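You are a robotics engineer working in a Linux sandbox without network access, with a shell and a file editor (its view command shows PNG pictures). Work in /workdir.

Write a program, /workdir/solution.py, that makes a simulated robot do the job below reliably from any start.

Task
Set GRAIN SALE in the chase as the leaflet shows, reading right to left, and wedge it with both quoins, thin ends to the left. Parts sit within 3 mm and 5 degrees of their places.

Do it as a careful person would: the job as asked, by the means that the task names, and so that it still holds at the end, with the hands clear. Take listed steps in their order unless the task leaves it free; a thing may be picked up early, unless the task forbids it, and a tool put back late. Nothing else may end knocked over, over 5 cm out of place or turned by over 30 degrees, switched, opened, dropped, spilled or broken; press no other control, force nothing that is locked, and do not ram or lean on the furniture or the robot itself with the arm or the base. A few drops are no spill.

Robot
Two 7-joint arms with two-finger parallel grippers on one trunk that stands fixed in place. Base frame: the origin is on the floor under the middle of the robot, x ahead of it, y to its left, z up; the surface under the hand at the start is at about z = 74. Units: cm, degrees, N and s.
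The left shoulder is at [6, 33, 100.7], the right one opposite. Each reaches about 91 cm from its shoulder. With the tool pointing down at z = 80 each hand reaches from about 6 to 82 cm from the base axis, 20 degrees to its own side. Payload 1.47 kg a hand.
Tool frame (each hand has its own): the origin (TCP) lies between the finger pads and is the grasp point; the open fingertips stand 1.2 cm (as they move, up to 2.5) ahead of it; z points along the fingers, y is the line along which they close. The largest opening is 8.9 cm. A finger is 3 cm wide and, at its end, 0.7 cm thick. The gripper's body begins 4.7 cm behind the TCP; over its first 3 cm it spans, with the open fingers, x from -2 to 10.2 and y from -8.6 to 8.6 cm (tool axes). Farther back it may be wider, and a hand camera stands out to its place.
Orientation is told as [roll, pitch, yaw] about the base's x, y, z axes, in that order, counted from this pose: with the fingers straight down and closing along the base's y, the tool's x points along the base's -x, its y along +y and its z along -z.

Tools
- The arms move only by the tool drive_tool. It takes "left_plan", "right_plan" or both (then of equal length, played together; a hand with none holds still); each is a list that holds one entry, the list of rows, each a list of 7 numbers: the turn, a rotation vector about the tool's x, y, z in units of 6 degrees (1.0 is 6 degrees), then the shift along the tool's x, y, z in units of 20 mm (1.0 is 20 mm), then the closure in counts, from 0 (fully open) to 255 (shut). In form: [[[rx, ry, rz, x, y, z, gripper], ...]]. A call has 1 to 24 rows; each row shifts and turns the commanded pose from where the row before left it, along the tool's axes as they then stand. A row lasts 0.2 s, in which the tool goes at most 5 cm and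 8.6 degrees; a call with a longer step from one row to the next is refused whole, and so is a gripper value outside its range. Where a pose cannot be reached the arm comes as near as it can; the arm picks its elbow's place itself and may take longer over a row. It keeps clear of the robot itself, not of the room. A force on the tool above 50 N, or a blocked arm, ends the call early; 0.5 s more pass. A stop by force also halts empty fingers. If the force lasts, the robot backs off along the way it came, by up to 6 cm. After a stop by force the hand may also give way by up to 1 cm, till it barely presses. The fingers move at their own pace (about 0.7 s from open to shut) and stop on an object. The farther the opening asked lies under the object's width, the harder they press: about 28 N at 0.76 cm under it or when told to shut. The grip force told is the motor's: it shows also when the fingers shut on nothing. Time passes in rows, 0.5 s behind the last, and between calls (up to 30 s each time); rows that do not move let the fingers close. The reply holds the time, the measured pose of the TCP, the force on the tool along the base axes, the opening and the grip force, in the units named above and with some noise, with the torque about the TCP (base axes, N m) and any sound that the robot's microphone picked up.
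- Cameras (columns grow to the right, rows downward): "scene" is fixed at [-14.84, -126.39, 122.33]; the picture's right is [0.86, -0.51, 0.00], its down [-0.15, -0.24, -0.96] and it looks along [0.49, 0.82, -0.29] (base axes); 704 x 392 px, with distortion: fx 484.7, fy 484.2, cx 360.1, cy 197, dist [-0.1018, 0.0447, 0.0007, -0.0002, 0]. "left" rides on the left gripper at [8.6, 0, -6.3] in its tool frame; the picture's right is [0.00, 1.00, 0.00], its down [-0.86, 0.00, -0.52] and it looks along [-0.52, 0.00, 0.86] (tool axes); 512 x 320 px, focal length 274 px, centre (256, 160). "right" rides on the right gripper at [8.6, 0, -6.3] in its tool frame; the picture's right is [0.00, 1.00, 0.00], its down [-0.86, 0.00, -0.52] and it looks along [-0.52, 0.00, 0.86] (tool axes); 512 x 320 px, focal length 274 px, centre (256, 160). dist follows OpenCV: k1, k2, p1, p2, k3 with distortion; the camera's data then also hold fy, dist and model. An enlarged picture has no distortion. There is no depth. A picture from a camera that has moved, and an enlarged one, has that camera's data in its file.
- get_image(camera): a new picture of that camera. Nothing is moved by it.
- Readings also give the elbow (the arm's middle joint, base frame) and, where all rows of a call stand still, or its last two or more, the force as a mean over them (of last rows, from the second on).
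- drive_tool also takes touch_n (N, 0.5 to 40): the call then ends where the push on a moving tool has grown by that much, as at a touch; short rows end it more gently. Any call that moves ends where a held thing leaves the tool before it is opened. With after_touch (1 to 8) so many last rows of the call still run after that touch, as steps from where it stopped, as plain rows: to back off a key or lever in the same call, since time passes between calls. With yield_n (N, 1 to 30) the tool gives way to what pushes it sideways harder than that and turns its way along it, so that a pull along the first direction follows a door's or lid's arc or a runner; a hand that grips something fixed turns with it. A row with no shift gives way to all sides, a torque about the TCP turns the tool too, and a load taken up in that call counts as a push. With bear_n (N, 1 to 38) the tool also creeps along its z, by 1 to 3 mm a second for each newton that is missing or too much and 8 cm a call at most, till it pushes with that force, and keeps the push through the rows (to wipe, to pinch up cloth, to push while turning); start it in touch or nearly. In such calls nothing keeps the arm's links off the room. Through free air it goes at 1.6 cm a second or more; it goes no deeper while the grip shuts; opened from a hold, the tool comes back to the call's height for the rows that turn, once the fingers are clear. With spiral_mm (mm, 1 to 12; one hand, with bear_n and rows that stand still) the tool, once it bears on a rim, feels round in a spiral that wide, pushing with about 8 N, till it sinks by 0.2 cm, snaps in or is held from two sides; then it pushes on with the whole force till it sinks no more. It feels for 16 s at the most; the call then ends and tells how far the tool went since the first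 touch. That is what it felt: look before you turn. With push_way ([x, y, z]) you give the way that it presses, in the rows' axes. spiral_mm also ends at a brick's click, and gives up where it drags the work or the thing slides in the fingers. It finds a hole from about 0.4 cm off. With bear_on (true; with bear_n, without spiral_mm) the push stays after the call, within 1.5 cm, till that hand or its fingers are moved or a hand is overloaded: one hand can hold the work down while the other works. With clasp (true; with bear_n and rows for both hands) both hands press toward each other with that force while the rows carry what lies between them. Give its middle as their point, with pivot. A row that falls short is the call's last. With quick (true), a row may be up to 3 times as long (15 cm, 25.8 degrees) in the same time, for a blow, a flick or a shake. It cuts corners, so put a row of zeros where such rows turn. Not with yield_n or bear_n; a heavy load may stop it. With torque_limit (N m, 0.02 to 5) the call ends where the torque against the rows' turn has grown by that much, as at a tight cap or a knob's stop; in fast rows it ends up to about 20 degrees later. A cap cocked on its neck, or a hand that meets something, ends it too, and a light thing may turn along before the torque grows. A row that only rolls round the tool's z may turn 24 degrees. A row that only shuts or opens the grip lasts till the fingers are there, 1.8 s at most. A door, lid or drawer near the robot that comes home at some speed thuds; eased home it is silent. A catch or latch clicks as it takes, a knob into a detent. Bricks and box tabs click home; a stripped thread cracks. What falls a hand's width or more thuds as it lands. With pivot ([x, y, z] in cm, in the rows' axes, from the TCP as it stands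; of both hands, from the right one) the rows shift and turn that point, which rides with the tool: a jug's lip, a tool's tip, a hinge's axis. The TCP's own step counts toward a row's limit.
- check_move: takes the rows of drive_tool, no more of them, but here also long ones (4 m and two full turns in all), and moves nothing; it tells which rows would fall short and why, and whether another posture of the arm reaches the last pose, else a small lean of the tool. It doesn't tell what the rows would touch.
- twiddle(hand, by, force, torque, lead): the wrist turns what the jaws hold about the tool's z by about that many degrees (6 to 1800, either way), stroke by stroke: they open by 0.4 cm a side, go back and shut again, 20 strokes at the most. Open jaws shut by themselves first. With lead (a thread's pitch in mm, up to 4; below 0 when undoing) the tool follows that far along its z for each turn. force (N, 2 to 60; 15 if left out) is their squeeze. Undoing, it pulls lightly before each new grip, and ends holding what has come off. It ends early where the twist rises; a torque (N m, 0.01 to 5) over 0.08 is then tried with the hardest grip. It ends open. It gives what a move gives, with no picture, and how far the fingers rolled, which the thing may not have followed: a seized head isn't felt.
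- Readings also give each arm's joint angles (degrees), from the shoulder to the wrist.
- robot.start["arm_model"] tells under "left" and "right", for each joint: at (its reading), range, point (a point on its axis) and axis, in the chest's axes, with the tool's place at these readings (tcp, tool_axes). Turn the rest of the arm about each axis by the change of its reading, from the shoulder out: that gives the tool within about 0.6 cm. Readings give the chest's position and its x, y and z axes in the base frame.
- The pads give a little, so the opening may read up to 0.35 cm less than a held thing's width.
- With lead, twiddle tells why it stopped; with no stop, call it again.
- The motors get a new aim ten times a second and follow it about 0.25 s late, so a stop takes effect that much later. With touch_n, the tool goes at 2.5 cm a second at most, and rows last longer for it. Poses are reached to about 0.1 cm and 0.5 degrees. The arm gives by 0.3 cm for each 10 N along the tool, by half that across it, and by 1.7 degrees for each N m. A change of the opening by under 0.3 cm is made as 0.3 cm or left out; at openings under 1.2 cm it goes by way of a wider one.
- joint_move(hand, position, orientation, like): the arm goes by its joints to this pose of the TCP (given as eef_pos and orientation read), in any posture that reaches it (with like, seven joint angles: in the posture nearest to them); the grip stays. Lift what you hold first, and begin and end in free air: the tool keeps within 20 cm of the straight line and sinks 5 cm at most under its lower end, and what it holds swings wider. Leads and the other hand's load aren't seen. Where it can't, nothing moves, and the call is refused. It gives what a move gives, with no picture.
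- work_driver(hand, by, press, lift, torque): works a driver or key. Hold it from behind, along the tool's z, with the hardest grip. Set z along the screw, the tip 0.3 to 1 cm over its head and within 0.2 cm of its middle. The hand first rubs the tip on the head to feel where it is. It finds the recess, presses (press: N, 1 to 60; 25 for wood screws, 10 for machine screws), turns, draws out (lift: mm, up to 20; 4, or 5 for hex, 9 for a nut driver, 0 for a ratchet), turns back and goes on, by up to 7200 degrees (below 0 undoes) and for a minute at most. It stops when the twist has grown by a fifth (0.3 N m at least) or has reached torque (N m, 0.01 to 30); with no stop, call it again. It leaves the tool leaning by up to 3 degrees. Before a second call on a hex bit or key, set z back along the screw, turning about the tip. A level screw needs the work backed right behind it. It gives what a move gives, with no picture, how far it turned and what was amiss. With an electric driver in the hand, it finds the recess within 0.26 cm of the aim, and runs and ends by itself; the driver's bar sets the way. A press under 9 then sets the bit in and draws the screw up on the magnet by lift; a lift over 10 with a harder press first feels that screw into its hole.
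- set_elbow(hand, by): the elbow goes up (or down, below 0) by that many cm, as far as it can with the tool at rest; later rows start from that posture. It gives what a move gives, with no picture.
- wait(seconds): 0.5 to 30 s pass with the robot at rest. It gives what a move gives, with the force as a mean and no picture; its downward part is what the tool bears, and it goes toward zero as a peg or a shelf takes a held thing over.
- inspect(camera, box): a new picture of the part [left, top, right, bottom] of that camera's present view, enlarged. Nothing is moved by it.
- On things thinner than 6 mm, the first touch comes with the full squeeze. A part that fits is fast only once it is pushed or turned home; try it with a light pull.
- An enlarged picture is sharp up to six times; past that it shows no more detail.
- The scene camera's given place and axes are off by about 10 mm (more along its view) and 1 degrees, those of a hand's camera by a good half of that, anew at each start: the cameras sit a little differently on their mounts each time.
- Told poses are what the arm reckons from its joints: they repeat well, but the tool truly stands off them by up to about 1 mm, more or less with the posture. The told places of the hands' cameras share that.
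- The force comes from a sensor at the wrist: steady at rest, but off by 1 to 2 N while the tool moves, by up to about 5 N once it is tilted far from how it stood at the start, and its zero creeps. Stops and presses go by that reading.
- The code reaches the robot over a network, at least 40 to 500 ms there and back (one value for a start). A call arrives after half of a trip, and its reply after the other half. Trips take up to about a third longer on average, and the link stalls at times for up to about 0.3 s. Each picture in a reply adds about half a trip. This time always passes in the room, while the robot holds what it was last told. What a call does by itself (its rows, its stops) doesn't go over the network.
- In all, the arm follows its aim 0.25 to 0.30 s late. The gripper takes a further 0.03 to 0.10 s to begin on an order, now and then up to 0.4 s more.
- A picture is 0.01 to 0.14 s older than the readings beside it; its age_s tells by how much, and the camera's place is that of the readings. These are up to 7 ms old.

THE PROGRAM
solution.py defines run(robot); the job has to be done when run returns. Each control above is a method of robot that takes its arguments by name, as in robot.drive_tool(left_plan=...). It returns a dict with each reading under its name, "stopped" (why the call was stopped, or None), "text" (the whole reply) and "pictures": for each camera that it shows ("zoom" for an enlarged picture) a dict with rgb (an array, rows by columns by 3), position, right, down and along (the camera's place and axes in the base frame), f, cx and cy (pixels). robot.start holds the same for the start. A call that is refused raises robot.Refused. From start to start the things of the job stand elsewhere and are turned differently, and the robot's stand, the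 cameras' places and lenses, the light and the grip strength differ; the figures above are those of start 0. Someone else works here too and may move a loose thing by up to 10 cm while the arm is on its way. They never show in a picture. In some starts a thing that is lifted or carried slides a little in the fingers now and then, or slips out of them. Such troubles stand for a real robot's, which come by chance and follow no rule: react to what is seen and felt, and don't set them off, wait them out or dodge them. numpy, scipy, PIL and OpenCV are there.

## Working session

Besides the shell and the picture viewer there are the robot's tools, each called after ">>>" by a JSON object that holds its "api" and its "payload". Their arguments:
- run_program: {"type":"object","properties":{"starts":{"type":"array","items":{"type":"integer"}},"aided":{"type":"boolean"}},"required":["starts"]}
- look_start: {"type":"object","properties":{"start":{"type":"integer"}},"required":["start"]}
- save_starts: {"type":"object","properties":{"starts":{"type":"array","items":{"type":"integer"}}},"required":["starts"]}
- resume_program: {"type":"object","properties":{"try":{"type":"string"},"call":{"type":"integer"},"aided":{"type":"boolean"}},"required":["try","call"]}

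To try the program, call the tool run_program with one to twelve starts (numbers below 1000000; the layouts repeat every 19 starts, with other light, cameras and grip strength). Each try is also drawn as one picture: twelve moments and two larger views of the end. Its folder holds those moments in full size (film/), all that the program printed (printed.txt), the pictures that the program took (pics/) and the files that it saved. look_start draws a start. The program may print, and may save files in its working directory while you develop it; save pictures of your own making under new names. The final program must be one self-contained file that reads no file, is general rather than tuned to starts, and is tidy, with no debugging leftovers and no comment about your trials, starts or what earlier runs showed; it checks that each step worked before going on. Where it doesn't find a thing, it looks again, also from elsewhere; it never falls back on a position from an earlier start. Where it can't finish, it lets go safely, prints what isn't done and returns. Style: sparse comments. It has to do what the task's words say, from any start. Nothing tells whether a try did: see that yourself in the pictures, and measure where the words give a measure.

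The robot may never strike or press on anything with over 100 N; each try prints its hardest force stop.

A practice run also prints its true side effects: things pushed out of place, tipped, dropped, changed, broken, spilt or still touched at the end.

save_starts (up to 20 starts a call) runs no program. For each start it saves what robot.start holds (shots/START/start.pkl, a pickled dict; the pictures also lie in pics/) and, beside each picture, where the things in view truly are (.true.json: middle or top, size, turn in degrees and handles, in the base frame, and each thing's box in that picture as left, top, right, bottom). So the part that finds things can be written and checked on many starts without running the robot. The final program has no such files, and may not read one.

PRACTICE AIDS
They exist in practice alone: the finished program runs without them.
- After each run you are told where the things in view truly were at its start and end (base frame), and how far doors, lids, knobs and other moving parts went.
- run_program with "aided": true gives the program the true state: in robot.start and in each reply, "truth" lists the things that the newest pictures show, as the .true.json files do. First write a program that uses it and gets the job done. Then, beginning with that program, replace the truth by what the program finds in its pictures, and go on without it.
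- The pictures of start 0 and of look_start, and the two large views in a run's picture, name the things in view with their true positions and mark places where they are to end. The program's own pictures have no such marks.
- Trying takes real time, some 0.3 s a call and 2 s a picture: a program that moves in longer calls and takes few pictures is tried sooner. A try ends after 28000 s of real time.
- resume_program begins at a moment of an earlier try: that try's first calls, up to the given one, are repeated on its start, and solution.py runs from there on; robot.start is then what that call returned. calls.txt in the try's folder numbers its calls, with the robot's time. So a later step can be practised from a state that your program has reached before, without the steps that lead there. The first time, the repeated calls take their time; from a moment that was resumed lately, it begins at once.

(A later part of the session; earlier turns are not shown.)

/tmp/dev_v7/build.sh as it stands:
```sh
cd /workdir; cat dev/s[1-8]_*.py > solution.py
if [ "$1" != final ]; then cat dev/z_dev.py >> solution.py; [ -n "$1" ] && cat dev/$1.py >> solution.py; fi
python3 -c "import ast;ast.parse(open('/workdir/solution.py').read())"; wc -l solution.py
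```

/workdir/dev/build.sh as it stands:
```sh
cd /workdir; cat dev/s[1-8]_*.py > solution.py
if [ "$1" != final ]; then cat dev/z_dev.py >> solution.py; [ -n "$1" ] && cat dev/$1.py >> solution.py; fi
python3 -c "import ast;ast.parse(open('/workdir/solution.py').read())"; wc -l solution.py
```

```bash
cd /workdir; ls runs | tail -30; ls runs/023_start204; sed -n 176,190p runs/023_start204/calls.txt | cut -c1-400; cat runs/023_start204/printed.txt | tail -20
```

```text
020_start8
021_start0
021_start13
021_start16
021_start3
021_start5
021_start8
022_start0
022_start10
022_start13
022_start16
022_start3
022_start8
023_start200
023_start201
023_start202
023_start203
023_start204
023_start205
023_start206
023_start207
023_start208
023_start209
024_start204
024_start205
025_start15
025_start205
025_start34
026_start204
027_start204
calls.txt
film
film.png
pics
printed.txt
solution.py
176 299.0 s drive_tool
177 302.4 s drive_tool
178 303.5 s drive_tool
179 305.5 s drive_tool
180 306.7 s drive_tool
181 307.8 s drive_tool
182 310.1 s drive_tool
183 314.4 s drive_tool
184 315.6 s drive_tool
185 317.3 s wait
186 319.0 s drive_tool
187 320.7 s wait
188 322.7 s joint_move
189 324.2 s drive_tool
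190 325.4 s wait
All parts are in their places.
```

```bash
cd /workdir; cat dev/s6_survey.py; cat dev/s4_arm.py; cat dev/z_dev.py
```

```text
class Rig:
    """The two arms, of which one works while the other is parked."""

    def __init__(self, robot):
        self.arms = [Arm(robot, "left"), Arm(robot, "right")]
        self.busy = list(self.arms)
        self.bench = None
        self.missed = []  # poses that a hand set out for and did not reach

    def park(self, arm):
        arm.travel(tool_pose((30, arm.side * 48, 104), arm.side * 90), self.bench)
        self.busy.remove(arm)

    def go(self, arm, tool, grip=None):
        for other in [other for other in self.busy if other is not arm]:
            self.park(other)
        self.busy = [arm]
        try:
            if angle(arm.aim, tool) > 20 or distance(arm.aim, tool) > 12:
                if grip is not None and grip < arm.grip:
                    arm.move(arm.aim, grip)
                arm.travel(tool, self.bench)
                if grip in (None, arm.grip):
                    return
            arm.move(tool, grip, 2.0)
        except Failed:
            if not arm.slipped():
                self.missed.append((arm, tool))
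            raise

    def rise(self, arm):
        points = moved(arm.aim, hand_points(arm.read("gripper_width")))
        if arm.part:
            points = np.vstack([points, arm.held().corners()])
        gap = TABLE + (CARRY if arm.part else FREE) - points[:, 2].min()
        if gap > 0.1:
            arm.lift(gap, 1.0)

    def effort(self, arm, tools, opening=OPEN):
        """How awkward some poses are for an arm; infinite where one cannot be taken."""
        worst, hand = 0.0, hand_points(opening)
        for tool in tools:
            room = self.bench.clearance(moved(tool, hand)) if self.bench else 50
            joints = arm.posture(tool) if room > 0.3 and arm.side * tool[1, 3] > -28 else None
            if joints is None or joints[3] < 27 or abs(joints[6]) > 171:
                return np.inf
            misses = sum(other is arm and distance(tool, pose) < 4 and angle(tool, pose) < 20
                         for other, pose in self.missed)
            worst = max(worst, max(50 - joints[3], 0) / 5 + max(joints[3] - 168, 0) / 2
                        + max(3 - room, 0) * 2 + 5 * misses)
        return worst

    def handy(self, choices, opening=OPEN):
        """The arm and poses of the easiest of some (arm, poses, drawback) choices, or None."""
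        costs = [self.effort(arm, tools, opening) + drawback + 3 * (arm not in self.busy)
                 + abs(arm.twist(tools[0]) - arm.twist(arm.aim)) / 100
                 for arm, tools, drawback in choices]
        return choices[int(np.argmin(costs))][:2] if np.isfinite(min(costs)) else None

    def look_from(self, choices):
        choice = self.handy(choices)
        if choice is None:
            return None
        arm, (tool,) = choice
        self.go(arm, tool, OPEN)
        return arm.look()

    def gaze(self, point, reach, yaws=range(0, 360, 45), tilts=(31, 15, 0, 50)):
        """A view of a point from `reach` cm; at a tilt of 31 the camera looks straight down."""
        choices = []
        for arm, yaw, tilt in product(self.arms, yaws, tilts):
            tool = tool_pose((0, 0, 0), yaw, tilt)
            camera = tool @ arm.mount
            eye = point - reach * unit(camera[:3, 2] - 0.12 * camera[:3, 1])
            drawback = abs(tilt - tilts[0]) / 10
            choices.append((arm, [shifted(tool, eye - camera[:3, 3])], drawback))
        return self.look_from(choices)

    def overview(self, arm, x=60, z=110, ys=(50, 30, 10)):
        views = [self.look_from([(arm, [tool_pose((x - back, arm.side * y, z), arm.side * 90, 31)],
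                                  back * 10) for back in (0, 5, 10)]) for y in ys]
        return [view for view in views if view]

    def survey(self, *place):
        arms = sorted(self.arms, key=lambda arm: arm not in self.busy)
        return [view for arm in arms for view in self.overview(arm, *place)]


class Survey(Rig):
    """Keeps track of the chase and of the parts: loose, placed, held or lost."""

    def __init__(self, robot, names):
        super().__init__(robot)
        self.names, self.chase, self.anchor = names, None, None
        self.loose, self.placed, self.lost = [], [], []

    def things(self, without=None):
        return [part for part in self.loose + self.placed + [self.chase] if part is not without]

    def wanted(self, name):
        parts = self.loose + self.placed + self.lost + [arm.part for arm in self.arms if arm.part]
        return self.names.count(name) > sum(part.name == name for part in parts)

    def prepare(self):
        views = {arm: self.overview(arm) for arm in self.arms}
        every = [view for arm in self.arms for view in views[arm]]
        self.bench = Bench(every)
        self.chase = find_chase(every) or self.seek_chase()
        for arm in self.arms[::-1]:
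            self.tune(arm, views[arm])
        self.bench, self.anchor = Bench(every), self.chase.pose
        self.take_stock(every)
        for place in ((50, 104), (64, 102, (56, 40, 22, 4))):
            if any(map(self.wanted, self.names)):
                self.take_stock(self.survey(*place))

    def seek_chase(self):
        for x, z in ((55, 108), (46, 104)):
            for arm in sorted(self.arms, key=lambda arm: arm not in self.busy):
                chase = find_chase(self.overview(arm, x, z, (2, 16)))
                if chase:
                    return chase
        raise Failed("the chase is not to be seen")

    def move_chase(self, pose):
        for part in self.placed:
            part.pose = pose @ inv(self.chase.pose) @ part.pose
        self.chase.pose = pose

    def match_chase(self, view, others=()):
        """Takes up the arm's small errors at a view; false where the chase has moved."""
        self.move_chase(self.anchor)
        pose, found, count = fit(view, self.chase, ways(0.6, 0.6, about_z=2),
                                 self.things(self.chase) + list(others))
        if found > 0.45 and distance(pose, self.anchor) < 0.4 and angle(pose, self.anchor) < 1.2:
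            self.move_chase(pose)
            return True
        return count < 50

    def fix_chase(self):
        for again in (False, True):
            if again:
                self.move_chase(self.seek_chase().pose)
            view = self.gaze(self.chase.middle(), 24)
            if view:
                others = self.things(self.chase)
                pose, found, _ = fit(view, self.chase, ways(1, 1, about_z=3), others)
                if found > 0.5:
                    if distance(pose, self.anchor) > 0.25 or angle(pose, self.anchor) > 0.6:
                        self.anchor = pose
                    self.move_chase(pose)
                    return view
        raise Failed("the chase did not show clearly")

    def tune(self, arm, earlier):
        middle = self.chase.middle()
        away = middle[:2] - arm.shoulder[:2]
        over = arm.shoulder[:2] + unit(away) * min(norm(away) - 3, 63)
        views = []
        for twist, aside, z in ((-140, 0, 93), (-50, 9, 95), (-50, -9, 95), (40, 0, 93),
                                (130, 0, 93), (130, 0, 86)):
            tool = tool_pose((*over, z), arm.bearing(middle) + arm.side * (twist + 180))
            tool = tool @ rigid((0, aside, 0))
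            tools = [shifted(tool, (*-unit(away) * back, 0)) for back in (0, 4, 8, 12)]
            for tool in [tool for tool in tools if self.effort(arm, [tool]) < 4][:1]:
                self.go(arm, tool)
                views.append(arm.look())
        edges = moved(self.chase.pose, self.chase.shape.samples[:, :3])
        near = [view for view in views + earlier if view.sees(edges).mean() > 0.4]
        mount, pose, found = calibrate(near, self.chase) if len(near) > 2 else (None, None, 0)
        if found < 0.55:
            raise Failed("the chase did not show clearly")
        arm.mount, self.chase.pose = mount, pose
        for view in earlier:
            view.pose = view.tool @ mount

    def take_stock(self, views):
        """Follows the loose parts that some views show, and adds those still wanted."""
        found = []
        for view in views:
            self.loose = [part for part in self.loose
                          if view.share(view.colours.table, part.core()) < 0.6]
            skip = self.bench.off_table(view) | view.cover(self.chase.corners())
            found += find_parts(view, skip, [self.chase])
        for part in distinct(found):
            there = [old for old in self.loose if old.holds(part.core())]
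            same = [old for old in there if old.name == part.name]
            if same:
                same[0].pose = part.pose
            elif self.wanted(part.name) and all(old.score < part.score for old in there):
                self.loose = [old for old in self.loose if old not in there] + [part]

    def spot(self, arm, part):
        """Takes a close look at a loose part; false where it is not there."""
        view, others = arm.look(), self.things(part)
        if part.name in ("N", "red quoin", "green quoin") and judge(view, part, others).score > 0.6:
            view = arm.enlarge(part.at(part.pose @ np.diag([1.7, 1.7, 1, 1])).corners())
        found = [judge(view, part.at(part.pose @ flat(0, 0, 0, yaw)), others)
                 for yaw in ((0,) if part.name in SYMMETRIC else (0, 180))]
        best = max(found, key=lambda guess: guess.score)
        if best.score > 0.65:
            part.pose = best.pose
        return best.score > 0.65

    def miss(self, part):
        self.loose.remove(part)
        self.take_stock([view for view in [self.gaze(part.middle(), 32)] if view])
        if self.wanted(part.name):
            self.lost.append(part)

    def clues(self, view, part):
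        return Clues(view, part.name, self.things(part), self.bench)

    def circle(self, point, wide):
        near = point + np.reshape(np.meshgrid(*[(-1, 1)] * 3), (3, -1)).T * (3.5, 3.5, 2)
        sides = [(range(0, 360, 45), (31, 15))]
        sides += [((yaw, yaw + 25, yaw - 25), (-12, 0, 12)) for yaw in (0, 90, 180, 270)]
        views = []
        for yaws, tilts in sides:
            if self.gaze(point, 27 if wide else 21, yaws, tilts):
                views.append(self.busy[0].view if wide else self.busy[0].enlarge(near))
        return views

    def leads(self, part, views):
        """Up to three places on the table where a lost part may be, the likeliest first."""
        room, places = self.bench.room([]), []
        leads = [lead for view in views for lead in self.clues(view, part).leads()]
        leads.sort(key=lambda lead: norm(lead[1] - part.middle()) / 20 - np.log(lead[0]))
        for _, point in leads:
            new = all(norm(point - place) > 4 for place in places)
            if new and self.bench.read(room, point[None]) > 1.1:
                places.append(point)
        return places[:3]

    def hunt(self):
        """One of the lost parts and the ways that it may lie, the best first; or None."""
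        part, best = self.lost[0], (0.0,)
        last_seen = part.middle() * (1, 1, 0) + (0, 0, TABLE)
        for search, enough in ((lambda: [self.gaze(last_seen, 32)], 0.9), (self.survey, 0.8),
                               (lambda: self.survey(50, 104), 0.75)):
            views = [view for view in search() if view]
            self.take_stock(views)
            for point in self.leads(part, views):
                views = self.circle(point, any(lost.shape.long for lost in self.lost))
                for lost in self.lost if len(views) > 1 else ():
                    guesses = self.examine(lost, point, views)
                    if guesses[0].score > best[0]:
                        best = guesses[0].score, lost, guesses
                if best[0] > 1.1:
                    break
            if best[0] > enough:
                _, part, guesses = best
                part.pose, part.score = guesses[0].pose, guesses[0].score
                return part, guesses
        return None

    def examine(self, part, point, views):
        """Ways for a part to lie near a point, each scored up to 2 by its colours and edges."""
        clues, others = [self.clues(view, part) for view in views], self.things(part)

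        def rated(guess, bonus):
            guess = refit(views, guess, others)
            edges, core = moved(guess.pose, guess.shape.samples[:, :3]), guess.core()
            afloat = not (guess.lies_on(TABLE) or any(other.holds(edges, 0.35) for other in others))
            sunk = any(other.holds(core) > len(core) / 8 for other in others)
            guess.score += np.mean([clue.score(guess.pose[None]) for clue in clues])
            guess.score += bonus + 0.015 * guess.pose[2, 2] - 0.3 * (afloat or sunk)
            return guess

        free, *laid = locate(clues, part, point)
        groups = [[rated(guess, 0) for guess in lookalikes(flat_part)] for flat_part in laid]
        groups += [[rated(guess, -0.04)] for guess in (free, polish(views, free, others))]
        guesses = max(groups, key=lambda group: max(guess.score for guess in group))
        guesses.sort(key=lambda guess: -guess.score)
        return guesses


DOWN = np.diag([-1.0, 1, -1, 1])


def hand_points(opening):
    finger, knuckle = opening / 2 + 0.75, max(opening / 2 + 4.15, 6.0)
    return np.array([(x, side * y, z) for side in (1, -1) for x, y, z in (
        (1.5, finger, tip_length(opening)), (-1.5, finger, tip_length(opening)),
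        (2, knuckle, -4.7), (-2, knuckle, -4.7), (10.4, 2.5, -4.7), (11.5, 2.5, -8), (-5, 4, -12))])


def finger_points(width, opening):
    """Points on the fingers, over the way that they close on a width, in the tool frame."""
    ys = np.linspace(width / 2 + 0.3, opening / 2 + 0.64, 4)
    profile = [(y, 0) for y in ys] + [(opening / 2 + 1.3, up) for up in (0.7, 1.5, 2.5, 3.5)]
    profile += [(y, up) for y in ys[::3] for up in (0.7, 1.5, 2.5, 3.5)]
    return np.array([(x, side * y, tip_length(width) - up) for x in np.linspace(-1.5, 1.5, 7)
                     for y, up in profile for side in (1, -1)])


def tool_pose(position, yaw, tilt=0.0, roll=0.0):
    """Fingers down; a tilt raises the camera's side of the hand."""
    return flat(*position, yaw) @ rigid(turn=(roll, tilt, 0)) @ DOWN


def grasp(tips, width, yaw, tilt=0.0, roll=0.0):
    """The tool's pose for the middle of its fingertips to be at `tips`."""
    return tool_pose(tips, yaw, tilt, roll) @ rigid((0, 0, -tip_length(width)))


def attitude(tool):
    turn = Rotation.from_matrix((tool @ DOWN)[:3, :3])
    yaw = 2 * np.degrees(np.arctan2(*turn.as_quat()[2:]))
    roll, tilt, _ = turn_of(flat(0, 0, 0, -yaw) @ tool @ DOWN)
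    return np.array([yaw, tilt, roll])


class Links:
    """An arm's kinematics, for postures with the elbow straight up."""

    def __init__(self, start, name):
        model = start["arm_model"][name]
        chest = np.eye(4)
        chest[:3] = np.c_[np.transpose(start["chest axes"]), start["chest position"]]
        self.side = 1 if name == "left" else -1
        self.at, self.limits = np.array(model["at"]), np.array(model["range"])
        self.points, self.axes = moved(chest, model["point"]), unit(model["axis"] @ chest[:3, :3].T)
        self.tool = np.eye(4)
        self.tool[:3] = np.c_[np.transpose(model["tool_axes"]), model["tcp"]]
        self.tool = chest @ self.tool
        self.shoulder = self.points[0]

    def forward(self, joints):
        """The tool's pose, and its shift and turn for a radian of each joint."""
        turns = Rotation.from_rotvec(self.axes * np.radians(joints - self.at)[:, None]).as_matrix()
        turn, shift, points, axes = np.eye(3), np.zeros(3), [], []
        for point, axis, step in zip(self.points, self.axes, turns):
            points.append(turn @ point + shift)
            axes.append(turn @ axis)
            turn = turn @ step
            shift = points[-1] - turn @ point
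        tool = np.eye(4)
        tool[:3] = turn @ self.tool[:3]
        tool[:3, 3] += shift
        return tool, np.c_[np.cross(axes, tool[:3, 3] - points), axes].T

    def bearing(self, position):
        return np.degrees(np.arctan2(*(position - self.shoulder)[1::-1]))

    def twist(self, tool):
        """The tool's yaw from the arm's bearing, as the last joint counts it."""
        return wrap(self.side * (attitude(tool)[0] - self.bearing(tool[:3, 3])) - 180)

    def posture(self, tool):
        """Joint angles for a pose, or None where it is out of reach."""
        if norm(moved(tool, (0, 0, -25)) - self.shoulder) > 73:
            return None
        swing = -self.side * self.bearing(tool[:3, 3])
        joints = np.array([swing, 20, 0, 100, 0, 60, self.twist(tool)])
        free = np.arange(7) != 2
        for _ in range(25):
            now, slopes = self.forward(joints)
            turn = np.radians(turn_of(tool @ inv(now)))
            miss = np.r_[tool[:3, 3] - now[:3, 3], turn * 20]
            if np.abs(miss).max() < 0.02:
                inside = (joints > self.limits[:, 0] + 2) & (joints < self.limits[:, 1] - 2)
                return joints if inside.all() else None
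            slopes = slopes[:, free] * np.array([[1, 1, 1, 20, 20, 20]]).T
            damped = slopes.T @ slopes + 0.05 * np.eye(6)
            step = np.degrees(np.linalg.solve(damped, slopes.T @ miss))
            joints[free] += step * min(1, 30 / np.abs(step).max())
        return None




# ---- development hooks ----
import pickle, traceback, time as _time
np.set_printoptions(precision=2, suppress=True, linewidth=170)
LOG, NOTES = [], []
def _fmt(v):
    if isinstance(v, np.ndarray) and v.shape == (4, 4): return f"{v[:3, 3]}{np.round(turn_of(v), 1)}"
    if isinstance(v, (float, np.floating)): return f"{v:.2f}"
    return str(v)
def _note(self, *what):
    t = max(a.reading["time"] for a in self.arms)
    NOTES.append(f"{t:6.1f} p{len(LOG)} " + " ".join(map(_fmt, what)))
Survey.note = _note
_call = Arm.call
def _call2(self, control, **k):
    r = _call(self, control, **k)
    if control in ("get_image", "inspect"):
        p = dict(list(r["pictures"].values())[0]); m = self.measured(); ch = JOB.chase and JOB.chase.pose
        tags = [f.name for f in traceback.extract_stack(limit=8) if f.name not in ("_call2", "look", "g", "look_from", "<lambda>", "<listcomp>", "gaze", "fix_chase")]
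        p.update(tag=tags[-1], hand=self.name, tcp=m[:3, 3], R=m[:3, :3], w=self.read("gripper_width"), mount=self.mount, chase=ch, t=self.reading["time"], table=self.view.table,
                 loose=[(q.name, q.pose) for q in JOB.loose], placed=[(q.name, inv(ch) @ q.pose) for q in JOB.placed], lost=[(q.name, q.pose) for q in JOB.lost],
                 carried=self.part and (self.part.name, self.hold), truth=r.get("truth"))
        LOG.append(p)
    return r
Arm.call = _call2
_init = Job.__init__
def _init2(self, robot):
    global JOB; JOB = self; _init(self, robot)
Job.__init__ = _init2
def _wrap(cls, name, show):
    f = getattr(cls, name)
    def g(self, *a, **k):
        t = _time.process_time(); r = f(self, *a, **k); t = _time.process_time() - t
        s = show(self, a, r)
        if s: JOB.note(name, *s, *([f"cpu={t:.0f}"] if t > 3 else []))
        return r
    setattr(cls, name, g)
_wrap(Survey, "take_stock", lambda s, a, r: [len(s.loose), "wanted", [n for n in s.names if s.wanted(n)], "low", [f"{p.name}:{p.score:.2f}" for p in s.loose if p.score < .82]])
_wrap(Survey, "tune", lambda s, a, r: [a[0].name, s.chase.pose])
_wrap(Job, "plan", lambda s, a, r: [a[0].name, r[0].pose[:2, 3], r[1].name, attitude(r[0].pose @ r[2]).round(), None if r[4] is None else r[4][:2, 3]])
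_wrap(Handling, "relay", lambda s, a, r: [a[0].name, r and (r[0].name, attitude(a[0].pose @ r[1]).round(), round(r[2], 2), r[3][:2, 3], attitude(r[3] @ r[1]).round())])
_wrap(Handling, "pass_up", lambda s, a, r: ["hand_over", r])
_wrap(Survey, "spot", lambda s, a, r: [] if r else ["MISSING"])
_wrap(Job, "lose", lambda s, a, r: ["LOST", a[0].name])
_wrap(Job, "push", lambda s, a, r: [] if r else ["NO ROOM"])
_wrap(Arm, "jump", lambda s, a, r: [] if r else ["REFUSED", s.aim[:3, 3], attitude(s.aim), a[0][:3, 3], attitude(a[0]), a[1]])
_wrap(Arm, "close_on", lambda s, a, r: [a[0], s.held_width])
_wrap(Job, "measure", lambda s, a, r: ["seen", a[1].name, r, s.offset(a[1])])
_wrap(Survey, "examine", lambda s, a, r: ["guesses", a[0].name, a[1], len(a[2]), r[0].pose, *[f"{g.pose[2, :3].round(1)}{g.score:.2f}" for g in r[:4]]])
_wrap(Handling, "gauge", lambda s, a, r: [a[0].pose[2, :3]])
_recover = Job.recover
def _recover2(self):
    e = _sys_last[0]; JOB.note("RETRY", e); _recover(self)
Job.recover = _recover2
_sys_last = [None]
_advance = Job.advance
def _advance2(self):
    try: return _advance(self)
    except Exception as e:
        _sys_last[0] = e
        if not isinstance(e, Failed): NOTES.append(traceback.format_exc()[-900:])
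        raise
Job.advance = _advance2
_creep = Arm.creep
def _creep2(self, goal, force, slow):
    f0 = np.array(self.read("wrist_force")); way = unit((goal - self.aim)[:3, 3])
    r = _creep(self, goal, force, slow)
    if r and distance(self.aim, goal) >= slow: JOB.note("early", force, distance(self.aim, goal), way, np.array(self.read("wrist_force")) - f0)
    return r
Arm.creep = _creep2
_finit = Failed.__init__
def _finit2(self, *a):
    _finit(self, *a); JOB.note("failed", "<".join(f.name for f in traceback.extract_stack(limit=9)[-2::-1] if f.name != "g"))
    if "short" in str(self) or "slipped" not in str(self) and traceback.extract_stack(limit=2)[0].name == "settle":
        for m in JOB.busy: JOB.note("short", m.name, (m.measured() - m.aim)[:3, 3], angle(m.aim, m.measured()), m.read("wrist_force"), m.read("joint angles"), m.reading["stopped"])
Failed.__init__ = _finit2
_main = run
def run(robot):
    try: _main(robot)
    except Exception:
        NOTES.append(traceback.format_exc()[-900:]); print("EXCEPTION")
    for s in JOB.steps:
        if s.part: NOTES.append(f"final {s.name} {JOB.offset(s)}")
    open("notes.txt", "w").write("\n".join(NOTES) + "\n")
    pickle.dump((LOG, JOB.bench and dict(vars(JOB.bench))), open("log.pkl", "wb"))
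    print(len(JOB.placed), "placed", sum("RETRY" in n for n in NOTES), "retries")
```

```bash
cd /workdir; cat runs/027_start204/solution.py; cat runs/027_start204/printed.txt | head -30; cat runs/026_start204/printed.txt | head -30; cat > solution.py <<'EOF'
def run(robot):
    s = robot.start
    print(s["stopped"]); print(s["text"][:900])
    r = robot.wait(seconds=0.5)
    print(r["text"][:700])
    robot.get_image(camera="left")
    robot.get_image(camera="scene")
EOF
```

```text
def run(robot):
    print("\n".join(l for l in robot.start["text"].split("\n") if not l.startswith(("right", "chest")))[:900])
    p = robot.get_image(camera="left")
time: 315.6
left_eef_pos: [49.59, 3.46, 79.16]
left_orientation: [0.1, 0.4, 89.5]
left_wrist_force: [-1.2, 0.1, 1.0]
left_ft_torque: [0.03, 0.16, 0.04]
left_gripper_width: 0.95
left_gripper_force: 0.1
left_joint angles: [33.0, 24.8, 1.1, 115.2, -0.1, 39.9, -56.5]
left_elbow: [20.31, 23.6, 125.1]
left joints allow a turn about the tool's z of: [160.0, -270.0]
stops so far: 1, the hardest at 50 N
stopped in row 1 (left hand): the force on the tool passed its limit at 50 N (the readings are from after the stop); the commanded pose is now the measured one
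time: 203.3
left_eef_pos: [41.62, 45.26, 77.03]
left_orientation: [0.0, 0.0, -12.3]
left_wrist_force: [0.6, -0.2, 0.4]
left_mean force: [0.61, -0.12, 0.36]
left_ft_torque: [0.02, 0.09, 0.0]
left_gripper_width: 4.08
left_gripper_force: 0.0
left_joint angles: [-19.6, 6.0, 0.6, 148.4, -0.1, 25.5, 148.7]
left_elbow: [13.81, 35.73, 129.29]
left joints allow a turn about the tool's z of: [330.0, -30.0]
```

>>> {"api": "resume_program", "payload": {"try": "023_start204", "call": 183}}

```text
start 204: the program ran to its end; ended at 316 s after 3 calls; force stops 0; side effects: fm i03 is still touched; picture: runs/028_start204/film.png
truly, at the start (base frame, cm): steel chase middle [48.8, 2.0, 75.0], turned -90.0 degrees; long furniture stick middle [61.1, -16.2, 74.8], turned 91.0 degrees; short furniture stick middle [48.8, 40.0, 74.8], turned 26.0 degrees; brass rule middle [53.6, -19.3, 75.2], turned -120.0 degrees; wooden g letter middle [54.3, 20.6, 75.2], turned 159.0 degrees; wooden r letter middle [33.3, 40.0, 75.2], turned 53.0 degrees; wooden a letter middle [33.5, -7.4, 75.2], turned 176.0 degrees; wooden i letter middle [30.7, 9.6, 75.2], turned 126.0 degrees; wooden n letter middle [41.5, 45.3, 75.2], turned -12.0 degrees; blank quad middle [35.9, 3.3, 74.8], turned 0.0 degrees; wooden s letter middle [60.2, 44.8, 75.2], turned 86.0 degrees; wooden a letter middle [35.5, 33.6, 75.2], turned 96.0 degrees; wooden l letter middle [30.9, 20.3, 75.2], turned -29.0 degrees; wooden e letter middle [49.6, 28.5, 75.2], turned 122.0 degrees; blank quad middle [30.6, 0.5, 74.8], turned 85.0 degrees; tapered foot stick middle [37.7, -24.7, 74.8], turned -44.0 degrees
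truly, at the end (base frame, cm): steel chase middle [48.8, 2.0, 75.0], turned -90.0 degrees; long furniture stick middle [56.1, 2.0, 75.5], turned 90.0 degrees; short furniture stick middle [49.9, 9.9, 75.5], turned -90.0 degrees; brass rule middle [53.6, -19.3, 75.2], turned -120.0 degrees; wooden a letter middle [33.5, -7.4, 75.2], turned 176.0 degrees; wooden i letter middle [52.8, 4.4, 75.9], turned 90.0 degrees; wooden n letter middle [52.8, 7.2, 75.9], turned -90.0 degrees; blank quad middle [35.9, 3.3, 74.8], turned 0.0 degrees; wooden s letter middle [60.2, 44.8, 75.2], turned 86.0 degrees; wooden a letter middle [35.5, 33.6, 75.2], turned 96.0 degrees; wooden l letter middle [30.9, 20.3, 75.2], turned -29.0 degrees; blank quad middle [30.6, 0.5, 74.8], turned 85.0 degrees; tapered foot stick middle [37.7, -24.7, 74.8], turned -44.0 degrees; red quoin middle [61.4, -38.7, 75.0], turned 5.0 degrees; green quoin middle [51.4, -41.7, 75.0], turned 5.0 degrees; leaflet middle [74.4, 15.2, 87.3], turned -90.0 degrees
stopped in row 18 (left hand): the force on the tool changed by as much as was asked; the commanded pose now lies on the row's line, as far along as the tool got
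time: 314.4
left_eef_pos: [49.66, 3.47, 78.7]
left_orientation: [0.2, 0.1, 89.5]
left_wrist_force: [-0.8, 0.0, 0.6]
left_ft_torque: [0.02, 0.11, 0.02]
left_gripper_width: 0.0
left_gripper_force: 20.3
left_joint angles: [33.2, 25.5, 0.9, 114.9, -0.3, 39.7, -56.3]
left_elbow: [20.51, 23.4, 124.9]
right_eef_pos: [30.01, -47.96, 103.98]
right_orientation: [-0.1, 0.0, -90.0]
right_wrist_force: [0.5, 0.3, 0.4]
right_ft_torque: [-0.04, 0.07, 0.0]
right_gripper_width: 8.87
right_gripper_force: 0.0
right_joint angles: [-34.2, -38.9, 1.7, 138.6, 1.0, 80.4, -123.1]
right_elbow: [-5.8, -24.8, 126.81]
left joints allow a turn about the tool's z of: [160.0, -270.0]
chest position: [-0.0, -0.0, 100.7]
chest axes: [[1.0, 0.0, 0.0001], [0.0, 1.0, 0.0], [-0.0001, 0.0, 1.0]]
stopped in row 18 (left hand): the force on the tool changed by as much as was asked; the commanded pose now lies on the row's line, 
time: 315.6
left_eef_pos: [49.66, 3.47, 78.7]
left_orientation: [0.2, 0.1, 89.5]
left_wrist_force: [-0.7, 0.1, 0.5]
left_mean force: [-0.74, 0.06, 0.5]
left_ft_torque: [0.02, 0.12, 0.02]
left_gripper_width: 0.0
left_gripper_force: 20.3
left_joint angles: [33.2, 25.5, 0.9, 114.9, -0.3, 39.7, -56.3]
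left_elbow: [20.51, 23.4, 124.9]
right_eef_pos: [30.02, -47.96, 103.98]
right_orientation: [-0.1, 0.0, -90.0]
right_wrist_force: [0.6, 0.2, 0.5]
right_mean force: [0.57, 0.25, 0.45]
right_ft_torque: [-0.03, 0.08, -0.01]
right_gripper_width: 8.87
right_gripper_force: 0.0
right_joint angles: [-34.2, -38.9, 1.7, 138.6, 1.0, 80.4, -123.1]
right_elbow: [-5.8, -24.8, 126.81]
chest position: [-0.0, -0.0,
```

```bash
cd /workdir; cat > solution.py <<'EOF'
import numpy as np
def show(r):
    print(r["stopped"], r["time"], r["left_eef_pos"], r["left_wrist_force"], r["left_gripper_width"], r["left_gripper_force"])
def run(robot):
    s = robot.start
    show(s)
    print(repr(s["left_gripper_width"]))
    show(robot.drive_tool(left_plan=[[[0, 0, 0, 0, 0.15, 0, 255.0]]]))
    show(robot.drive_tool(left_plan=[[[0, 0, 0, 0, 0, 0, 255.0]]]))
    robot.get_image(camera="left")
EOF
ls runs/028_start204/pics
```

```text
220_left.json
220_left.png
221_scene.json
221_scene.png
```

>>> {"api": "resume_program", "payload": {"try": "023_start204", "call": 183}}

```text
start 204: the program ran to its end; ended at 317 s after 3 calls; force stops 1, the hardest at 50 N; side effects: none; picture: runs/029_start204/film.png
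truly, at the start (base frame, cm): steel chase middle [48.8, 2.0, 75.0], turned -90.0 degrees; long furniture stick middle [61.1, -16.2, 74.8], turned 91.0 degrees; short furniture stick middle [48.8, 40.0, 74.8], turned 26.0 degrees; brass rule middle [53.6, -19.3, 75.2], turned -120.0 degrees; wooden g letter middle [54.3, 20.6, 75.2], turned 159.0 degrees; wooden r letter middle [33.3, 40.0, 75.2], turned 53.0 degrees; wooden a letter middle [33.5, -7.4, 75.2], turned 176.0 degrees; wooden i letter middle [30.7, 9.6, 75.2], turned 126.0 degrees; wooden n letter middle [41.5, 45.3, 75.2], turned -12.0 degrees; blank quad middle [35.9, 3.3, 74.8], turned 0.0 degrees; wooden s letter middle [60.2, 44.8, 75.2], turned 86.0 degrees; wooden a letter middle [35.5, 33.6, 75.2], turned 96.0 degrees; wooden l letter middle [30.9, 20.3, 75.2], turned -29.0 degrees; wooden e letter middle [49.6, 28.5, 75.2], turned 122.0 degrees; blank quad middle [30.6, 0.5, 74.8], turned 85.0 degrees; tapered foot stick middle [37.7, -24.7, 74.8], turned -44.0 degrees
truly, at the end (base frame, cm): steel chase middle [48.8, 2.0, 75.0], turned -90.0 degrees; long furniture stick middle [56.1, 2.0, 75.5], turned 90.0 degrees; short furniture stick middle [49.9, 9.9, 75.5], turned -90.0 degrees; brass rule middle [53.6, -19.3, 75.2], turned -120.0 degrees; wooden a letter middle [33.5, -7.4, 75.2], turned 176.0 degrees; wooden i letter middle [52.8, 4.4, 75.9], turned 90.0 degrees; wooden n letter middle [52.8, 7.2, 75.9], turned -90.0 degrees; blank quad middle [35.9, 3.3, 74.8], turned 0.0 degrees; wooden s letter middle [60.2, 44.8, 75.2], turned 86.0 degrees; wooden a letter middle [35.5, 33.6, 75.2], turned 96.0 degrees; wooden l letter middle [30.9, 20.3, 75.2], turned -29.0 degrees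; blank quad middle [30.6, 0.5, 74.8], turned 85.0 degrees; tapered foot stick middle [37.7, -24.7, 74.8], turned -44.0 degrees; red quoin middle [61.4, -38.7, 75.0], turned 5.0 degrees; green quoin middle [51.4, -41.7, 75.0], turned 5.0 degrees; leaflet middle [74.4, 15.2, 87.3], turned -90.0 degrees
stopped in row 18 (left hand): the force on the tool changed by as much as was asked; the commanded pose now lies on the row's line, as far along as the tool got 314.4 [49.66, 3.47, 78.7] [-0.8, 0.0, 0.6] 0.0 20.3
0.0
stopped in row 1 (left hand): the force on the tool passed its limit at 50 N (the readings are from after the stop); the commanded pose is now the measured one 315.6 [49.58, 3.45, 79.17] [-1.2, 0.1, 1.0] 0.95 0.0
None 316.5 [49.72, 3.48, 79.15] [0.7, 0.2, 1.2] 0.0 0.1
```

```bash
cd /workdir; cat > solution.py <<'EOF'
import numpy as np
def show(r):
    print(str(r["stopped"])[:90], r["time"], r["left_eef_pos"], r["left_wrist_force"], r["left_gripper_width"], r["left_gripper_force"])
def run(robot):
    show(robot.drive_tool(left_plan=[[[0, 0, 0, 0, 0, 0, 255.0]]]))
    show(robot.drive_tool(left_plan=[[[0, 0, 0, 0, 0.15, 0, 255.0]]]))
    show(robot.drive_tool(left_plan=[[[0, 0, 0, 0, 0, -0.5, 255.0]]]))
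EOF
```

```text
(no output)
```

>>> {"api": "resume_program", "payload": {"try": "023_start204", "call": 183}}

```text
start 204: the program ran to its end; ended at 318 s after 3 calls; force stops 0; side effects: none; picture: runs/030_start204/film.png
truly, at the start (base frame, cm): steel chase middle [48.8, 2.0, 75.0], turned -90.0 degrees; long furniture stick middle [61.1, -16.2, 74.8], turned 91.0 degrees; short furniture stick middle [48.8, 40.0, 74.8], turned 26.0 degrees; brass rule middle [53.6, -19.3, 75.2], turned -120.0 degrees; wooden g letter middle [54.3, 20.6, 75.2], turned 159.0 degrees; wooden r letter middle [33.3, 40.0, 75.2], turned 53.0 degrees; wooden a letter middle [33.5, -7.4, 75.2], turned 176.0 degrees; wooden i letter middle [30.7, 9.6, 75.2], turned 126.0 degrees; wooden n letter middle [41.5, 45.3, 75.2], turned -12.0 degrees; blank quad middle [35.9, 3.3, 74.8], turned 0.0 degrees; wooden s letter middle [60.2, 44.8, 75.2], turned 86.0 degrees; wooden a letter middle [35.5, 33.6, 75.2], turned 96.0 degrees; wooden l letter middle [30.9, 20.3, 75.2], turned -29.0 degrees; wooden e letter middle [49.6, 28.5, 75.2], turned 122.0 degrees; blank quad middle [30.6, 0.5, 74.8], turned 85.0 degrees; tapered foot stick middle [37.7, -24.7, 74.8], turned -44.0 degrees
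truly, at the end (base frame, cm): steel chase middle [48.8, 2.0, 75.0], turned -90.0 degrees; long furniture stick middle [56.1, 2.0, 75.5], turned 90.0 degrees; short furniture stick middle [49.9, 9.9, 75.5], turned -90.0 degrees; brass rule middle [53.6, -19.3, 75.2], turned -120.0 degrees; wooden a letter middle [33.5, -7.4, 75.2], turned 176.0 degrees; wooden i letter middle [52.8, 4.4, 75.9], turned 90.0 degrees; wooden n letter middle [52.8, 7.2, 75.9], turned -90.0 degrees; blank quad middle [35.9, 3.3, 74.8], turned 0.0 degrees; wooden s letter middle [60.2, 44.8, 75.2], turned 86.0 degrees; wooden a letter middle [35.5, 33.6, 75.2], turned 96.0 degrees; wooden l letter middle [30.9, 20.3, 75.2], turned -29.0 degrees; blank quad middle [30.6, 0.5, 74.8], turned 85.0 degrees; tapered foot stick middle [37.7, -24.7, 74.8], turned -44.0 degrees; red quoin middle [61.4, -38.7, 75.0], turned 5.0 degrees; green quoin middle [51.4, -41.7, 75.0], turned 5.0 degrees; leaflet middle [74.4, 15.2, 87.3], turned -90.0 degrees
None 315.4 [49.66, 3.47, 78.71] [-0.7, 0.2, 0.6] 0.0 20.3
None 316.5 [49.41, 3.53, 78.79] [0.8, 0.1, 0.7] 0.0 20.6
None 317.4 [49.36, 3.53, 79.76] [0.6, 0.0, 0.8] 0.0 20.9
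```

View /workdir/runs/028_start204/pics/220_left.png

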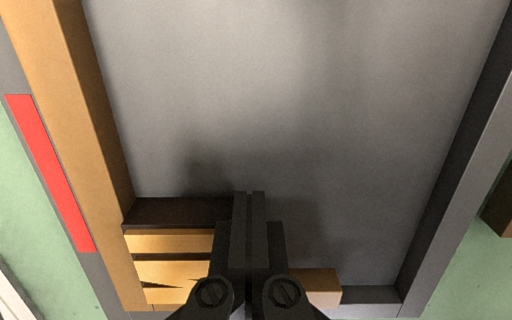

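```bash
cd /workdir; sh dev/build.sh final; python3 dev/lint.py; cp solution.py /tmp/final_v2.py; md5sum solution.py; cat dev/s1_model.py
```

```text
2092 solution.py
unread attrs set()
unused globals []
blank runs []
top defs w/o two blanks []
12babe790adece512cd7be6e87262294  solution.py
"""Set GRAIN SALE in the chase and wedge it. Lengths in cm, angles in degrees."""
from contextlib import suppress
from itertools import chain, islice, product

import cv2
import numpy as np
from numpy.linalg import inv, norm
from scipy.spatial.transform import Rotation

TABLE = 74.0
FLOOR, WALL = 0.7, 2.0
INNER_X, INNER_Y = 8.75, 8.2
TYPE_HIGH, SHOULDER, SPACE_HIGH, QUOIN_HIGH = 2.33, 2.1, 1.6, 2.05
TAPER = 1.4 / 17.4
OPEN = 8.9
CARRY, FREE = 4.2, 7.5  # over the table: a carried part's underside, and empty fingertips

# Block width and mirrored face outline (x, y pairs in 0.1 mm) of each letter.
FACES = {
    "G": (3.4, ["-71 221 -126 181 -144 133 -149 74 -33 72 -28 132 -5 147 22 138 30 119 29 -116"
                " 8 -146 -21 -143 -32 -124 -33 -43 -2 -41 -3 36 -148 37 -149 -224 -101 -225"
                " -80 -190 -54 -212 -17 -226 22 -230 91 -215 135 -168 148 -102 150 105 134 172"
                " 83 216 5 230"]),
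    "R": (3.2, ["138 -229 138 228 -61 228 -100 215 -125 188 -139 133 -139 80 -126 36 -89 11"
                " -118 -8 -130 -38 -131 -228 -20 -229 -19 -41 -9 -25 24 -22 25 -228",
                "22 145 22 60 -14 62 -27 82 -27 125 -14 143"]),
    "A": (3.6, ["159 -229 102 229 -103 229 -159 -229 -47 -229 -37 -156 34 -156 43 -229",
                "-27 -81 0 149 26 -81"]),
    "I": (1.6, ["59 -230 59 230 -59 230 -59 -230"]),
    "N": (3.8, ["-168 229 -168 -228 -34 -228 34 -11 35 -228 168 -228 168 228 27 228 -34 21"
                " -34 229"]),
    "L": (2.6, ["-109 -229 107 -229 107 229 1 229 0 -150 -109 -150"]),
    "E": (2.8, ["117 -229 117 229 -112 229 -112 140 -1 140 -1 54 -107 54 -107 -33 0 -33"
                " 0 -138 -119 -138 -119 -229"]),
    "S": (3.0, ["44 227 -35 227 -72 215 -98 194 -122 139 -126 95 -21 95 -19 130 -5 144 24 137"
                " 25 113 11 91 -74 19 -100 -8 -127 -63 -127 -136 -102 -194 -46 -226 30 -228"
                " 74 -216 114 -178 127 -138 127 -56 25 -56 23 -126 11 -144 -17 -141 -23 -91"
                " -13 -67 6 -45 70 7 105 41 125 80 127 143 116 177 80 213"]),
}


class Failed(Exception):
    """A step did not go as it should."""


TROUBLES = (Failed, ValueError, IndexError, cv2.error)  # a fit can fail on an empty picture


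def wrap(degrees):
    return (degrees + 180) % 360 - 180


def unit(v):
    return v / np.maximum(norm(v, axis=-1, keepdims=True), 1e-9)


def rigid(shift=(0, 0, 0), turn=(0, 0, 0)):
    pose = np.eye(4)
    pose[:3, :3] = Rotation.from_rotvec(np.radians(turn)).as_matrix()
    pose[:3, 3] = shift
    return pose


def flat(x, y, z, yaw=0.0):
    return rigid((x, y, z), (0, 0, yaw))


def moved(pose, points):
    return np.asarray(points, float) @ pose[:3, :3].T + pose[:3, 3]


def yaw_of(pose):
    return np.degrees(np.arctan2(pose[1, 0], pose[0, 0]))


def turn_of(pose):
    return Rotation.from_matrix(pose[:3, :3]).as_rotvec(degrees=True)


def shifted(pose, shift):
    return rigid(shift) @ pose


def distance(a, b):
    return norm(a[:3, 3] - b[:3, 3])


def angle(a, b):
    return norm(turn_of(inv(a) @ b))


def between(a, b, part):
    change = inv(a) @ b
    return a @ rigid(change[:3, 3] * part, turn_of(change) * part)


def stepwise(a, b, step, turn):
    count = int(np.ceil(max(distance(a, b) / step, angle(a, b) / turn, 1)))
    return [between(a, b, (i + 1) / count) for i in range(count)]


def box(x0, x1, y0, y1):
    return np.array([[x0, y0], [x1, y0], [x1, y1], [x0, y1]], float)


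def at_height(outline, z):
    return np.c_[outline, np.full(len(outline), z)]


def grid(xs, ys, z):
    return at_height(np.reshape(np.meshgrid(xs, ys), (2, -1)).T, z)


def outward(outline):
    along = unit(np.roll(outline, -1, 0) - outline)
    return np.c_[along[:, 1], -along[:, 0], np.zeros(len(along))]


def solid(outline, low, high):
    """Bounding planes of an upright four-sided prism; inside, planes @ (p, 1) < 0."""
    normals = np.vstack([outward(outline), [[0, 0, 1], [0, 0, -1]]])
    return np.c_[normals, np.r_[-(normals[:4, :2] * outline).sum(1), -high, low]]


def rest_on(plane):
    up = -plane[:3]
    first = np.array([1.0, 0, 0]) if abs(up[2]) > 0.5 else np.cross(up, (0, 0, 1))
    pose = rigid((0, 0, -plane[3]))
    pose[:3, :3] = first, np.cross(up, first), up
    return pose


class Shape:
    """A thing's edges and skin as sample points, and its bulk as convex solids.

    warmth is the log of red over blue in its colour, counted from the table's.
    """

    def __init__(self, outline, height, warmth):
        self.outline, self.height, self.warmth = outline, height, warmth
        self.size = np.ptp(outline, axis=0)
        self.long = self.size.max() > 6
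        self.corners = np.vstack([at_height(outline, 0), at_height(outline, height)])
        self.middle = self.corners.mean(0)
        self.rests = [rest_on(plane) for plane in solid(outline, 0, height)]
        self.samples, self.skin = np.zeros((0, 14)), np.zeros((0, 6))
        self.solids, self.face, self.face_warmth = [], [], warmth

    def edge(self, a, b, face1, face2, sign):
        length = norm(b - a)
        count = max(1, round(length / min(0.12 + self.size.max() / 75, 0.4)))
        points = a + (b - a) * ((np.arange(count) + 0.5) / count)[:, None]
        rest = np.r_[(b - a) / length, face1, face2, sign, len(self.samples)]
        self.samples = np.vstack([self.samples, np.c_[points, np.tile(rest, (count, 1))]])

    def ring(self, outline, z, up=1, sign=0):
        """sign: 1 where the inside is the brighter side, -1 where it is the darker."""
        points = at_height(outline, z)
        for a, b, normal in zip(points, np.roll(points, -1, 0), outward(outline)):
            self.edge(a, b, normal, (0, 0, up), sign)

    def patch(self, a, b, c, d):
        """Spreads points over a four-sided face, each with its share of the face's area vector."""
        area = np.cross(c - a, d - b) / 2
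        count = int(np.clip(3 * norm(area), 6, 60))
        u, v = (np.arange(count)[:, None] + 0.5) * [[[1 / count]], [[0.618]]] % 1
        points = (1 - v) * (a + u * (b - a)) + v * (d + u * (c - d))
        self.skin = np.vstack([self.skin, np.c_[points, np.tile(area / count, (count, 1))]])

    def prism(self, outline, low, high, sign=0):
        self.ring(outline, high, 1, sign)
        self.ring(outline, low, -1, sign)
        normals, below, above = outward(outline), at_height(outline, low), at_height(outline, high)
        for i in range(4):
            self.edge(below[i], above[i], normals[i - 1], normals[i], sign)
            self.patch(below[i - 1], below[i], above[i], above[i - 1])
        self.patch(*above)
        self.patch(*below[::-1])
        self.solids.append(solid(outline, low, high))


def block(outline, height, warmth):
    shape = Shape(np.array(outline, float), height, warmth)
    shape.prism(shape.outline, 0, height)
    return shape


def letter(width, face):
    shape = Shape(box(-width / 2, width / 2, -2.5, 2.5), TYPE_HIGH, 0.33)
    shape.prism(shape.outline, 0, SHOULDER, -1)
    shape.face_warmth = 0.79
    for i, text in enumerate(face):
        outline = np.array(text.split(), float).reshape(-1, 2) / 100
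        if (cv2.contourArea(np.float32(outline), True) > 0) != (i == 0):
            outline = outline[::-1]
        shape.ring(outline, TYPE_HIGH, 1, 1)
        shape.face.append(outline)
    return shape


def quoin(width, warmth):
    half = width / 2
    return block([[-2, -half], [2, -half], [2, half], [-2, half - 4 * TAPER]], QUOIN_HIGH, warmth)


def rule():
    shape = Shape(box(-7.85, 7.85, -0.4, 0.4), TYPE_HIGH, 1.12)
    shape.prism(shape.outline, 0, 1.83)
    shape.prism(box(-7.85, 7.85, -0.19, 0.19), 1.83, TYPE_HIGH)
    del shape.rests[4]  # it does not stand on its ridge
    return shape


def chase():
    x, y = INNER_X + 1.5, INNER_Y + 1.5
    shape = Shape(box(-x, x, -y, y), WALL, 0.0)
    shape.prism(shape.outline, 0, WALL)
    inner = box(-INNER_X, INNER_X, -INNER_Y, INNER_Y)[::-1]
    shape.face, shape.face_warmth = [box(-4, 4, INNER_Y + 0.3, INNER_Y + 1.2)], 1.2
    shape.ring(inner, WALL)
    shape.ring(inner, FLOOR)
    shape.ring(shape.face[0], WALL + 0.02)
    walls = (box(-x, -INNER_X, -y, y), box(INNER_X, x, -y, y),
             box(-x, x, -y, -INNER_Y), box(-x, x, INNER_Y, y))
    shape.solids = [solid(wall, 0, WALL) for wall in walls] + [solid(shape.outline, 0, FLOOR)]
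    return shape


# Each shape is given as it lies in the chase: x to the right, y toward the red mark.
SHAPES = {
    "chase": chase(),
    "long stick": block(box(-8.7, 8.7, -0.85, 0.85), SPACE_HIGH, 0.64),
    "short stick": block(box(-0.85, 0.85, -5.35, 5.35), SPACE_HIGH, 0.64),
    "rule": rule(),
    "quad": block(box(-0.9, 0.9, -2.5, 2.5), SPACE_HIGH, 0.48),
    "foot stick": block([[-8.7, -1.2], [8.7, 0.2], [8.7, 1.2], [-8.7, 1.2]], SPACE_HIGH, 0.64),
    "red quoin": quoin(1.89, 1.1),
    "green quoin": quoin(2.51, -0.15),
    **{name: letter(*face) for name, face in FACES.items()},
}
SYMMETRIC = ("long stick", "short stick", "rule", "quad", "I")


class Part:
    def __init__(self, name, pose, score=1.0):
        self.name, self.pose, self.score, self.shape = name, pose, score, SHAPES[name]

    def at(self, pose):
        return Part(self.name, pose, self.score)

    def middle(self):
        return moved(self.pose, self.shape.middle)

    def corners(self):
        return moved(self.pose, self.shape.corners)

    def core(self):
        return moved(self.pose, 0.7 * self.shape.skin[::3, :3] + 0.3 * self.shape.middle)

    def solids(self):
        return np.array(self.shape.solids) @ inv(self.pose)

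    def holds(self, points, margin=0.0):
        """How many of some points lie in the part or within a margin of it."""
        planes = self.solids()
        return int(((planes[..., :3] @ points.T + planes[..., 3:]).max(1) < margin).any(0).sum())

    def rest(self):
        """Of the ways that the shape can lie, the one that the part is nearest to."""
        return max(self.shape.rests, key=lambda rest: rest[2, :3] @ self.pose[2, :3])

    def laid(self, level=TABLE):
        rest = self.rest()
        pose = flat(0, 0, level, yaw_of(self.pose @ inv(rest))) @ rest
        return shifted(pose, (self.middle() - moved(pose, self.shape.middle)) * (1, 1, 0))

    def lies_on(self, level):
        return np.abs(self.at(self.laid(level)).corners() - self.corners()).max() < 0.05

    def stands_on(self, level):
        return self.pose[2, 2] > 0.9 and self.lies_on(level)


def tip_length(opening):
    """How far the fingertips stand ahead of the TCP."""
    return np.sqrt(5.47 ** 2 - ((opening - 1.8) / 2) ** 2) - 2.93
```

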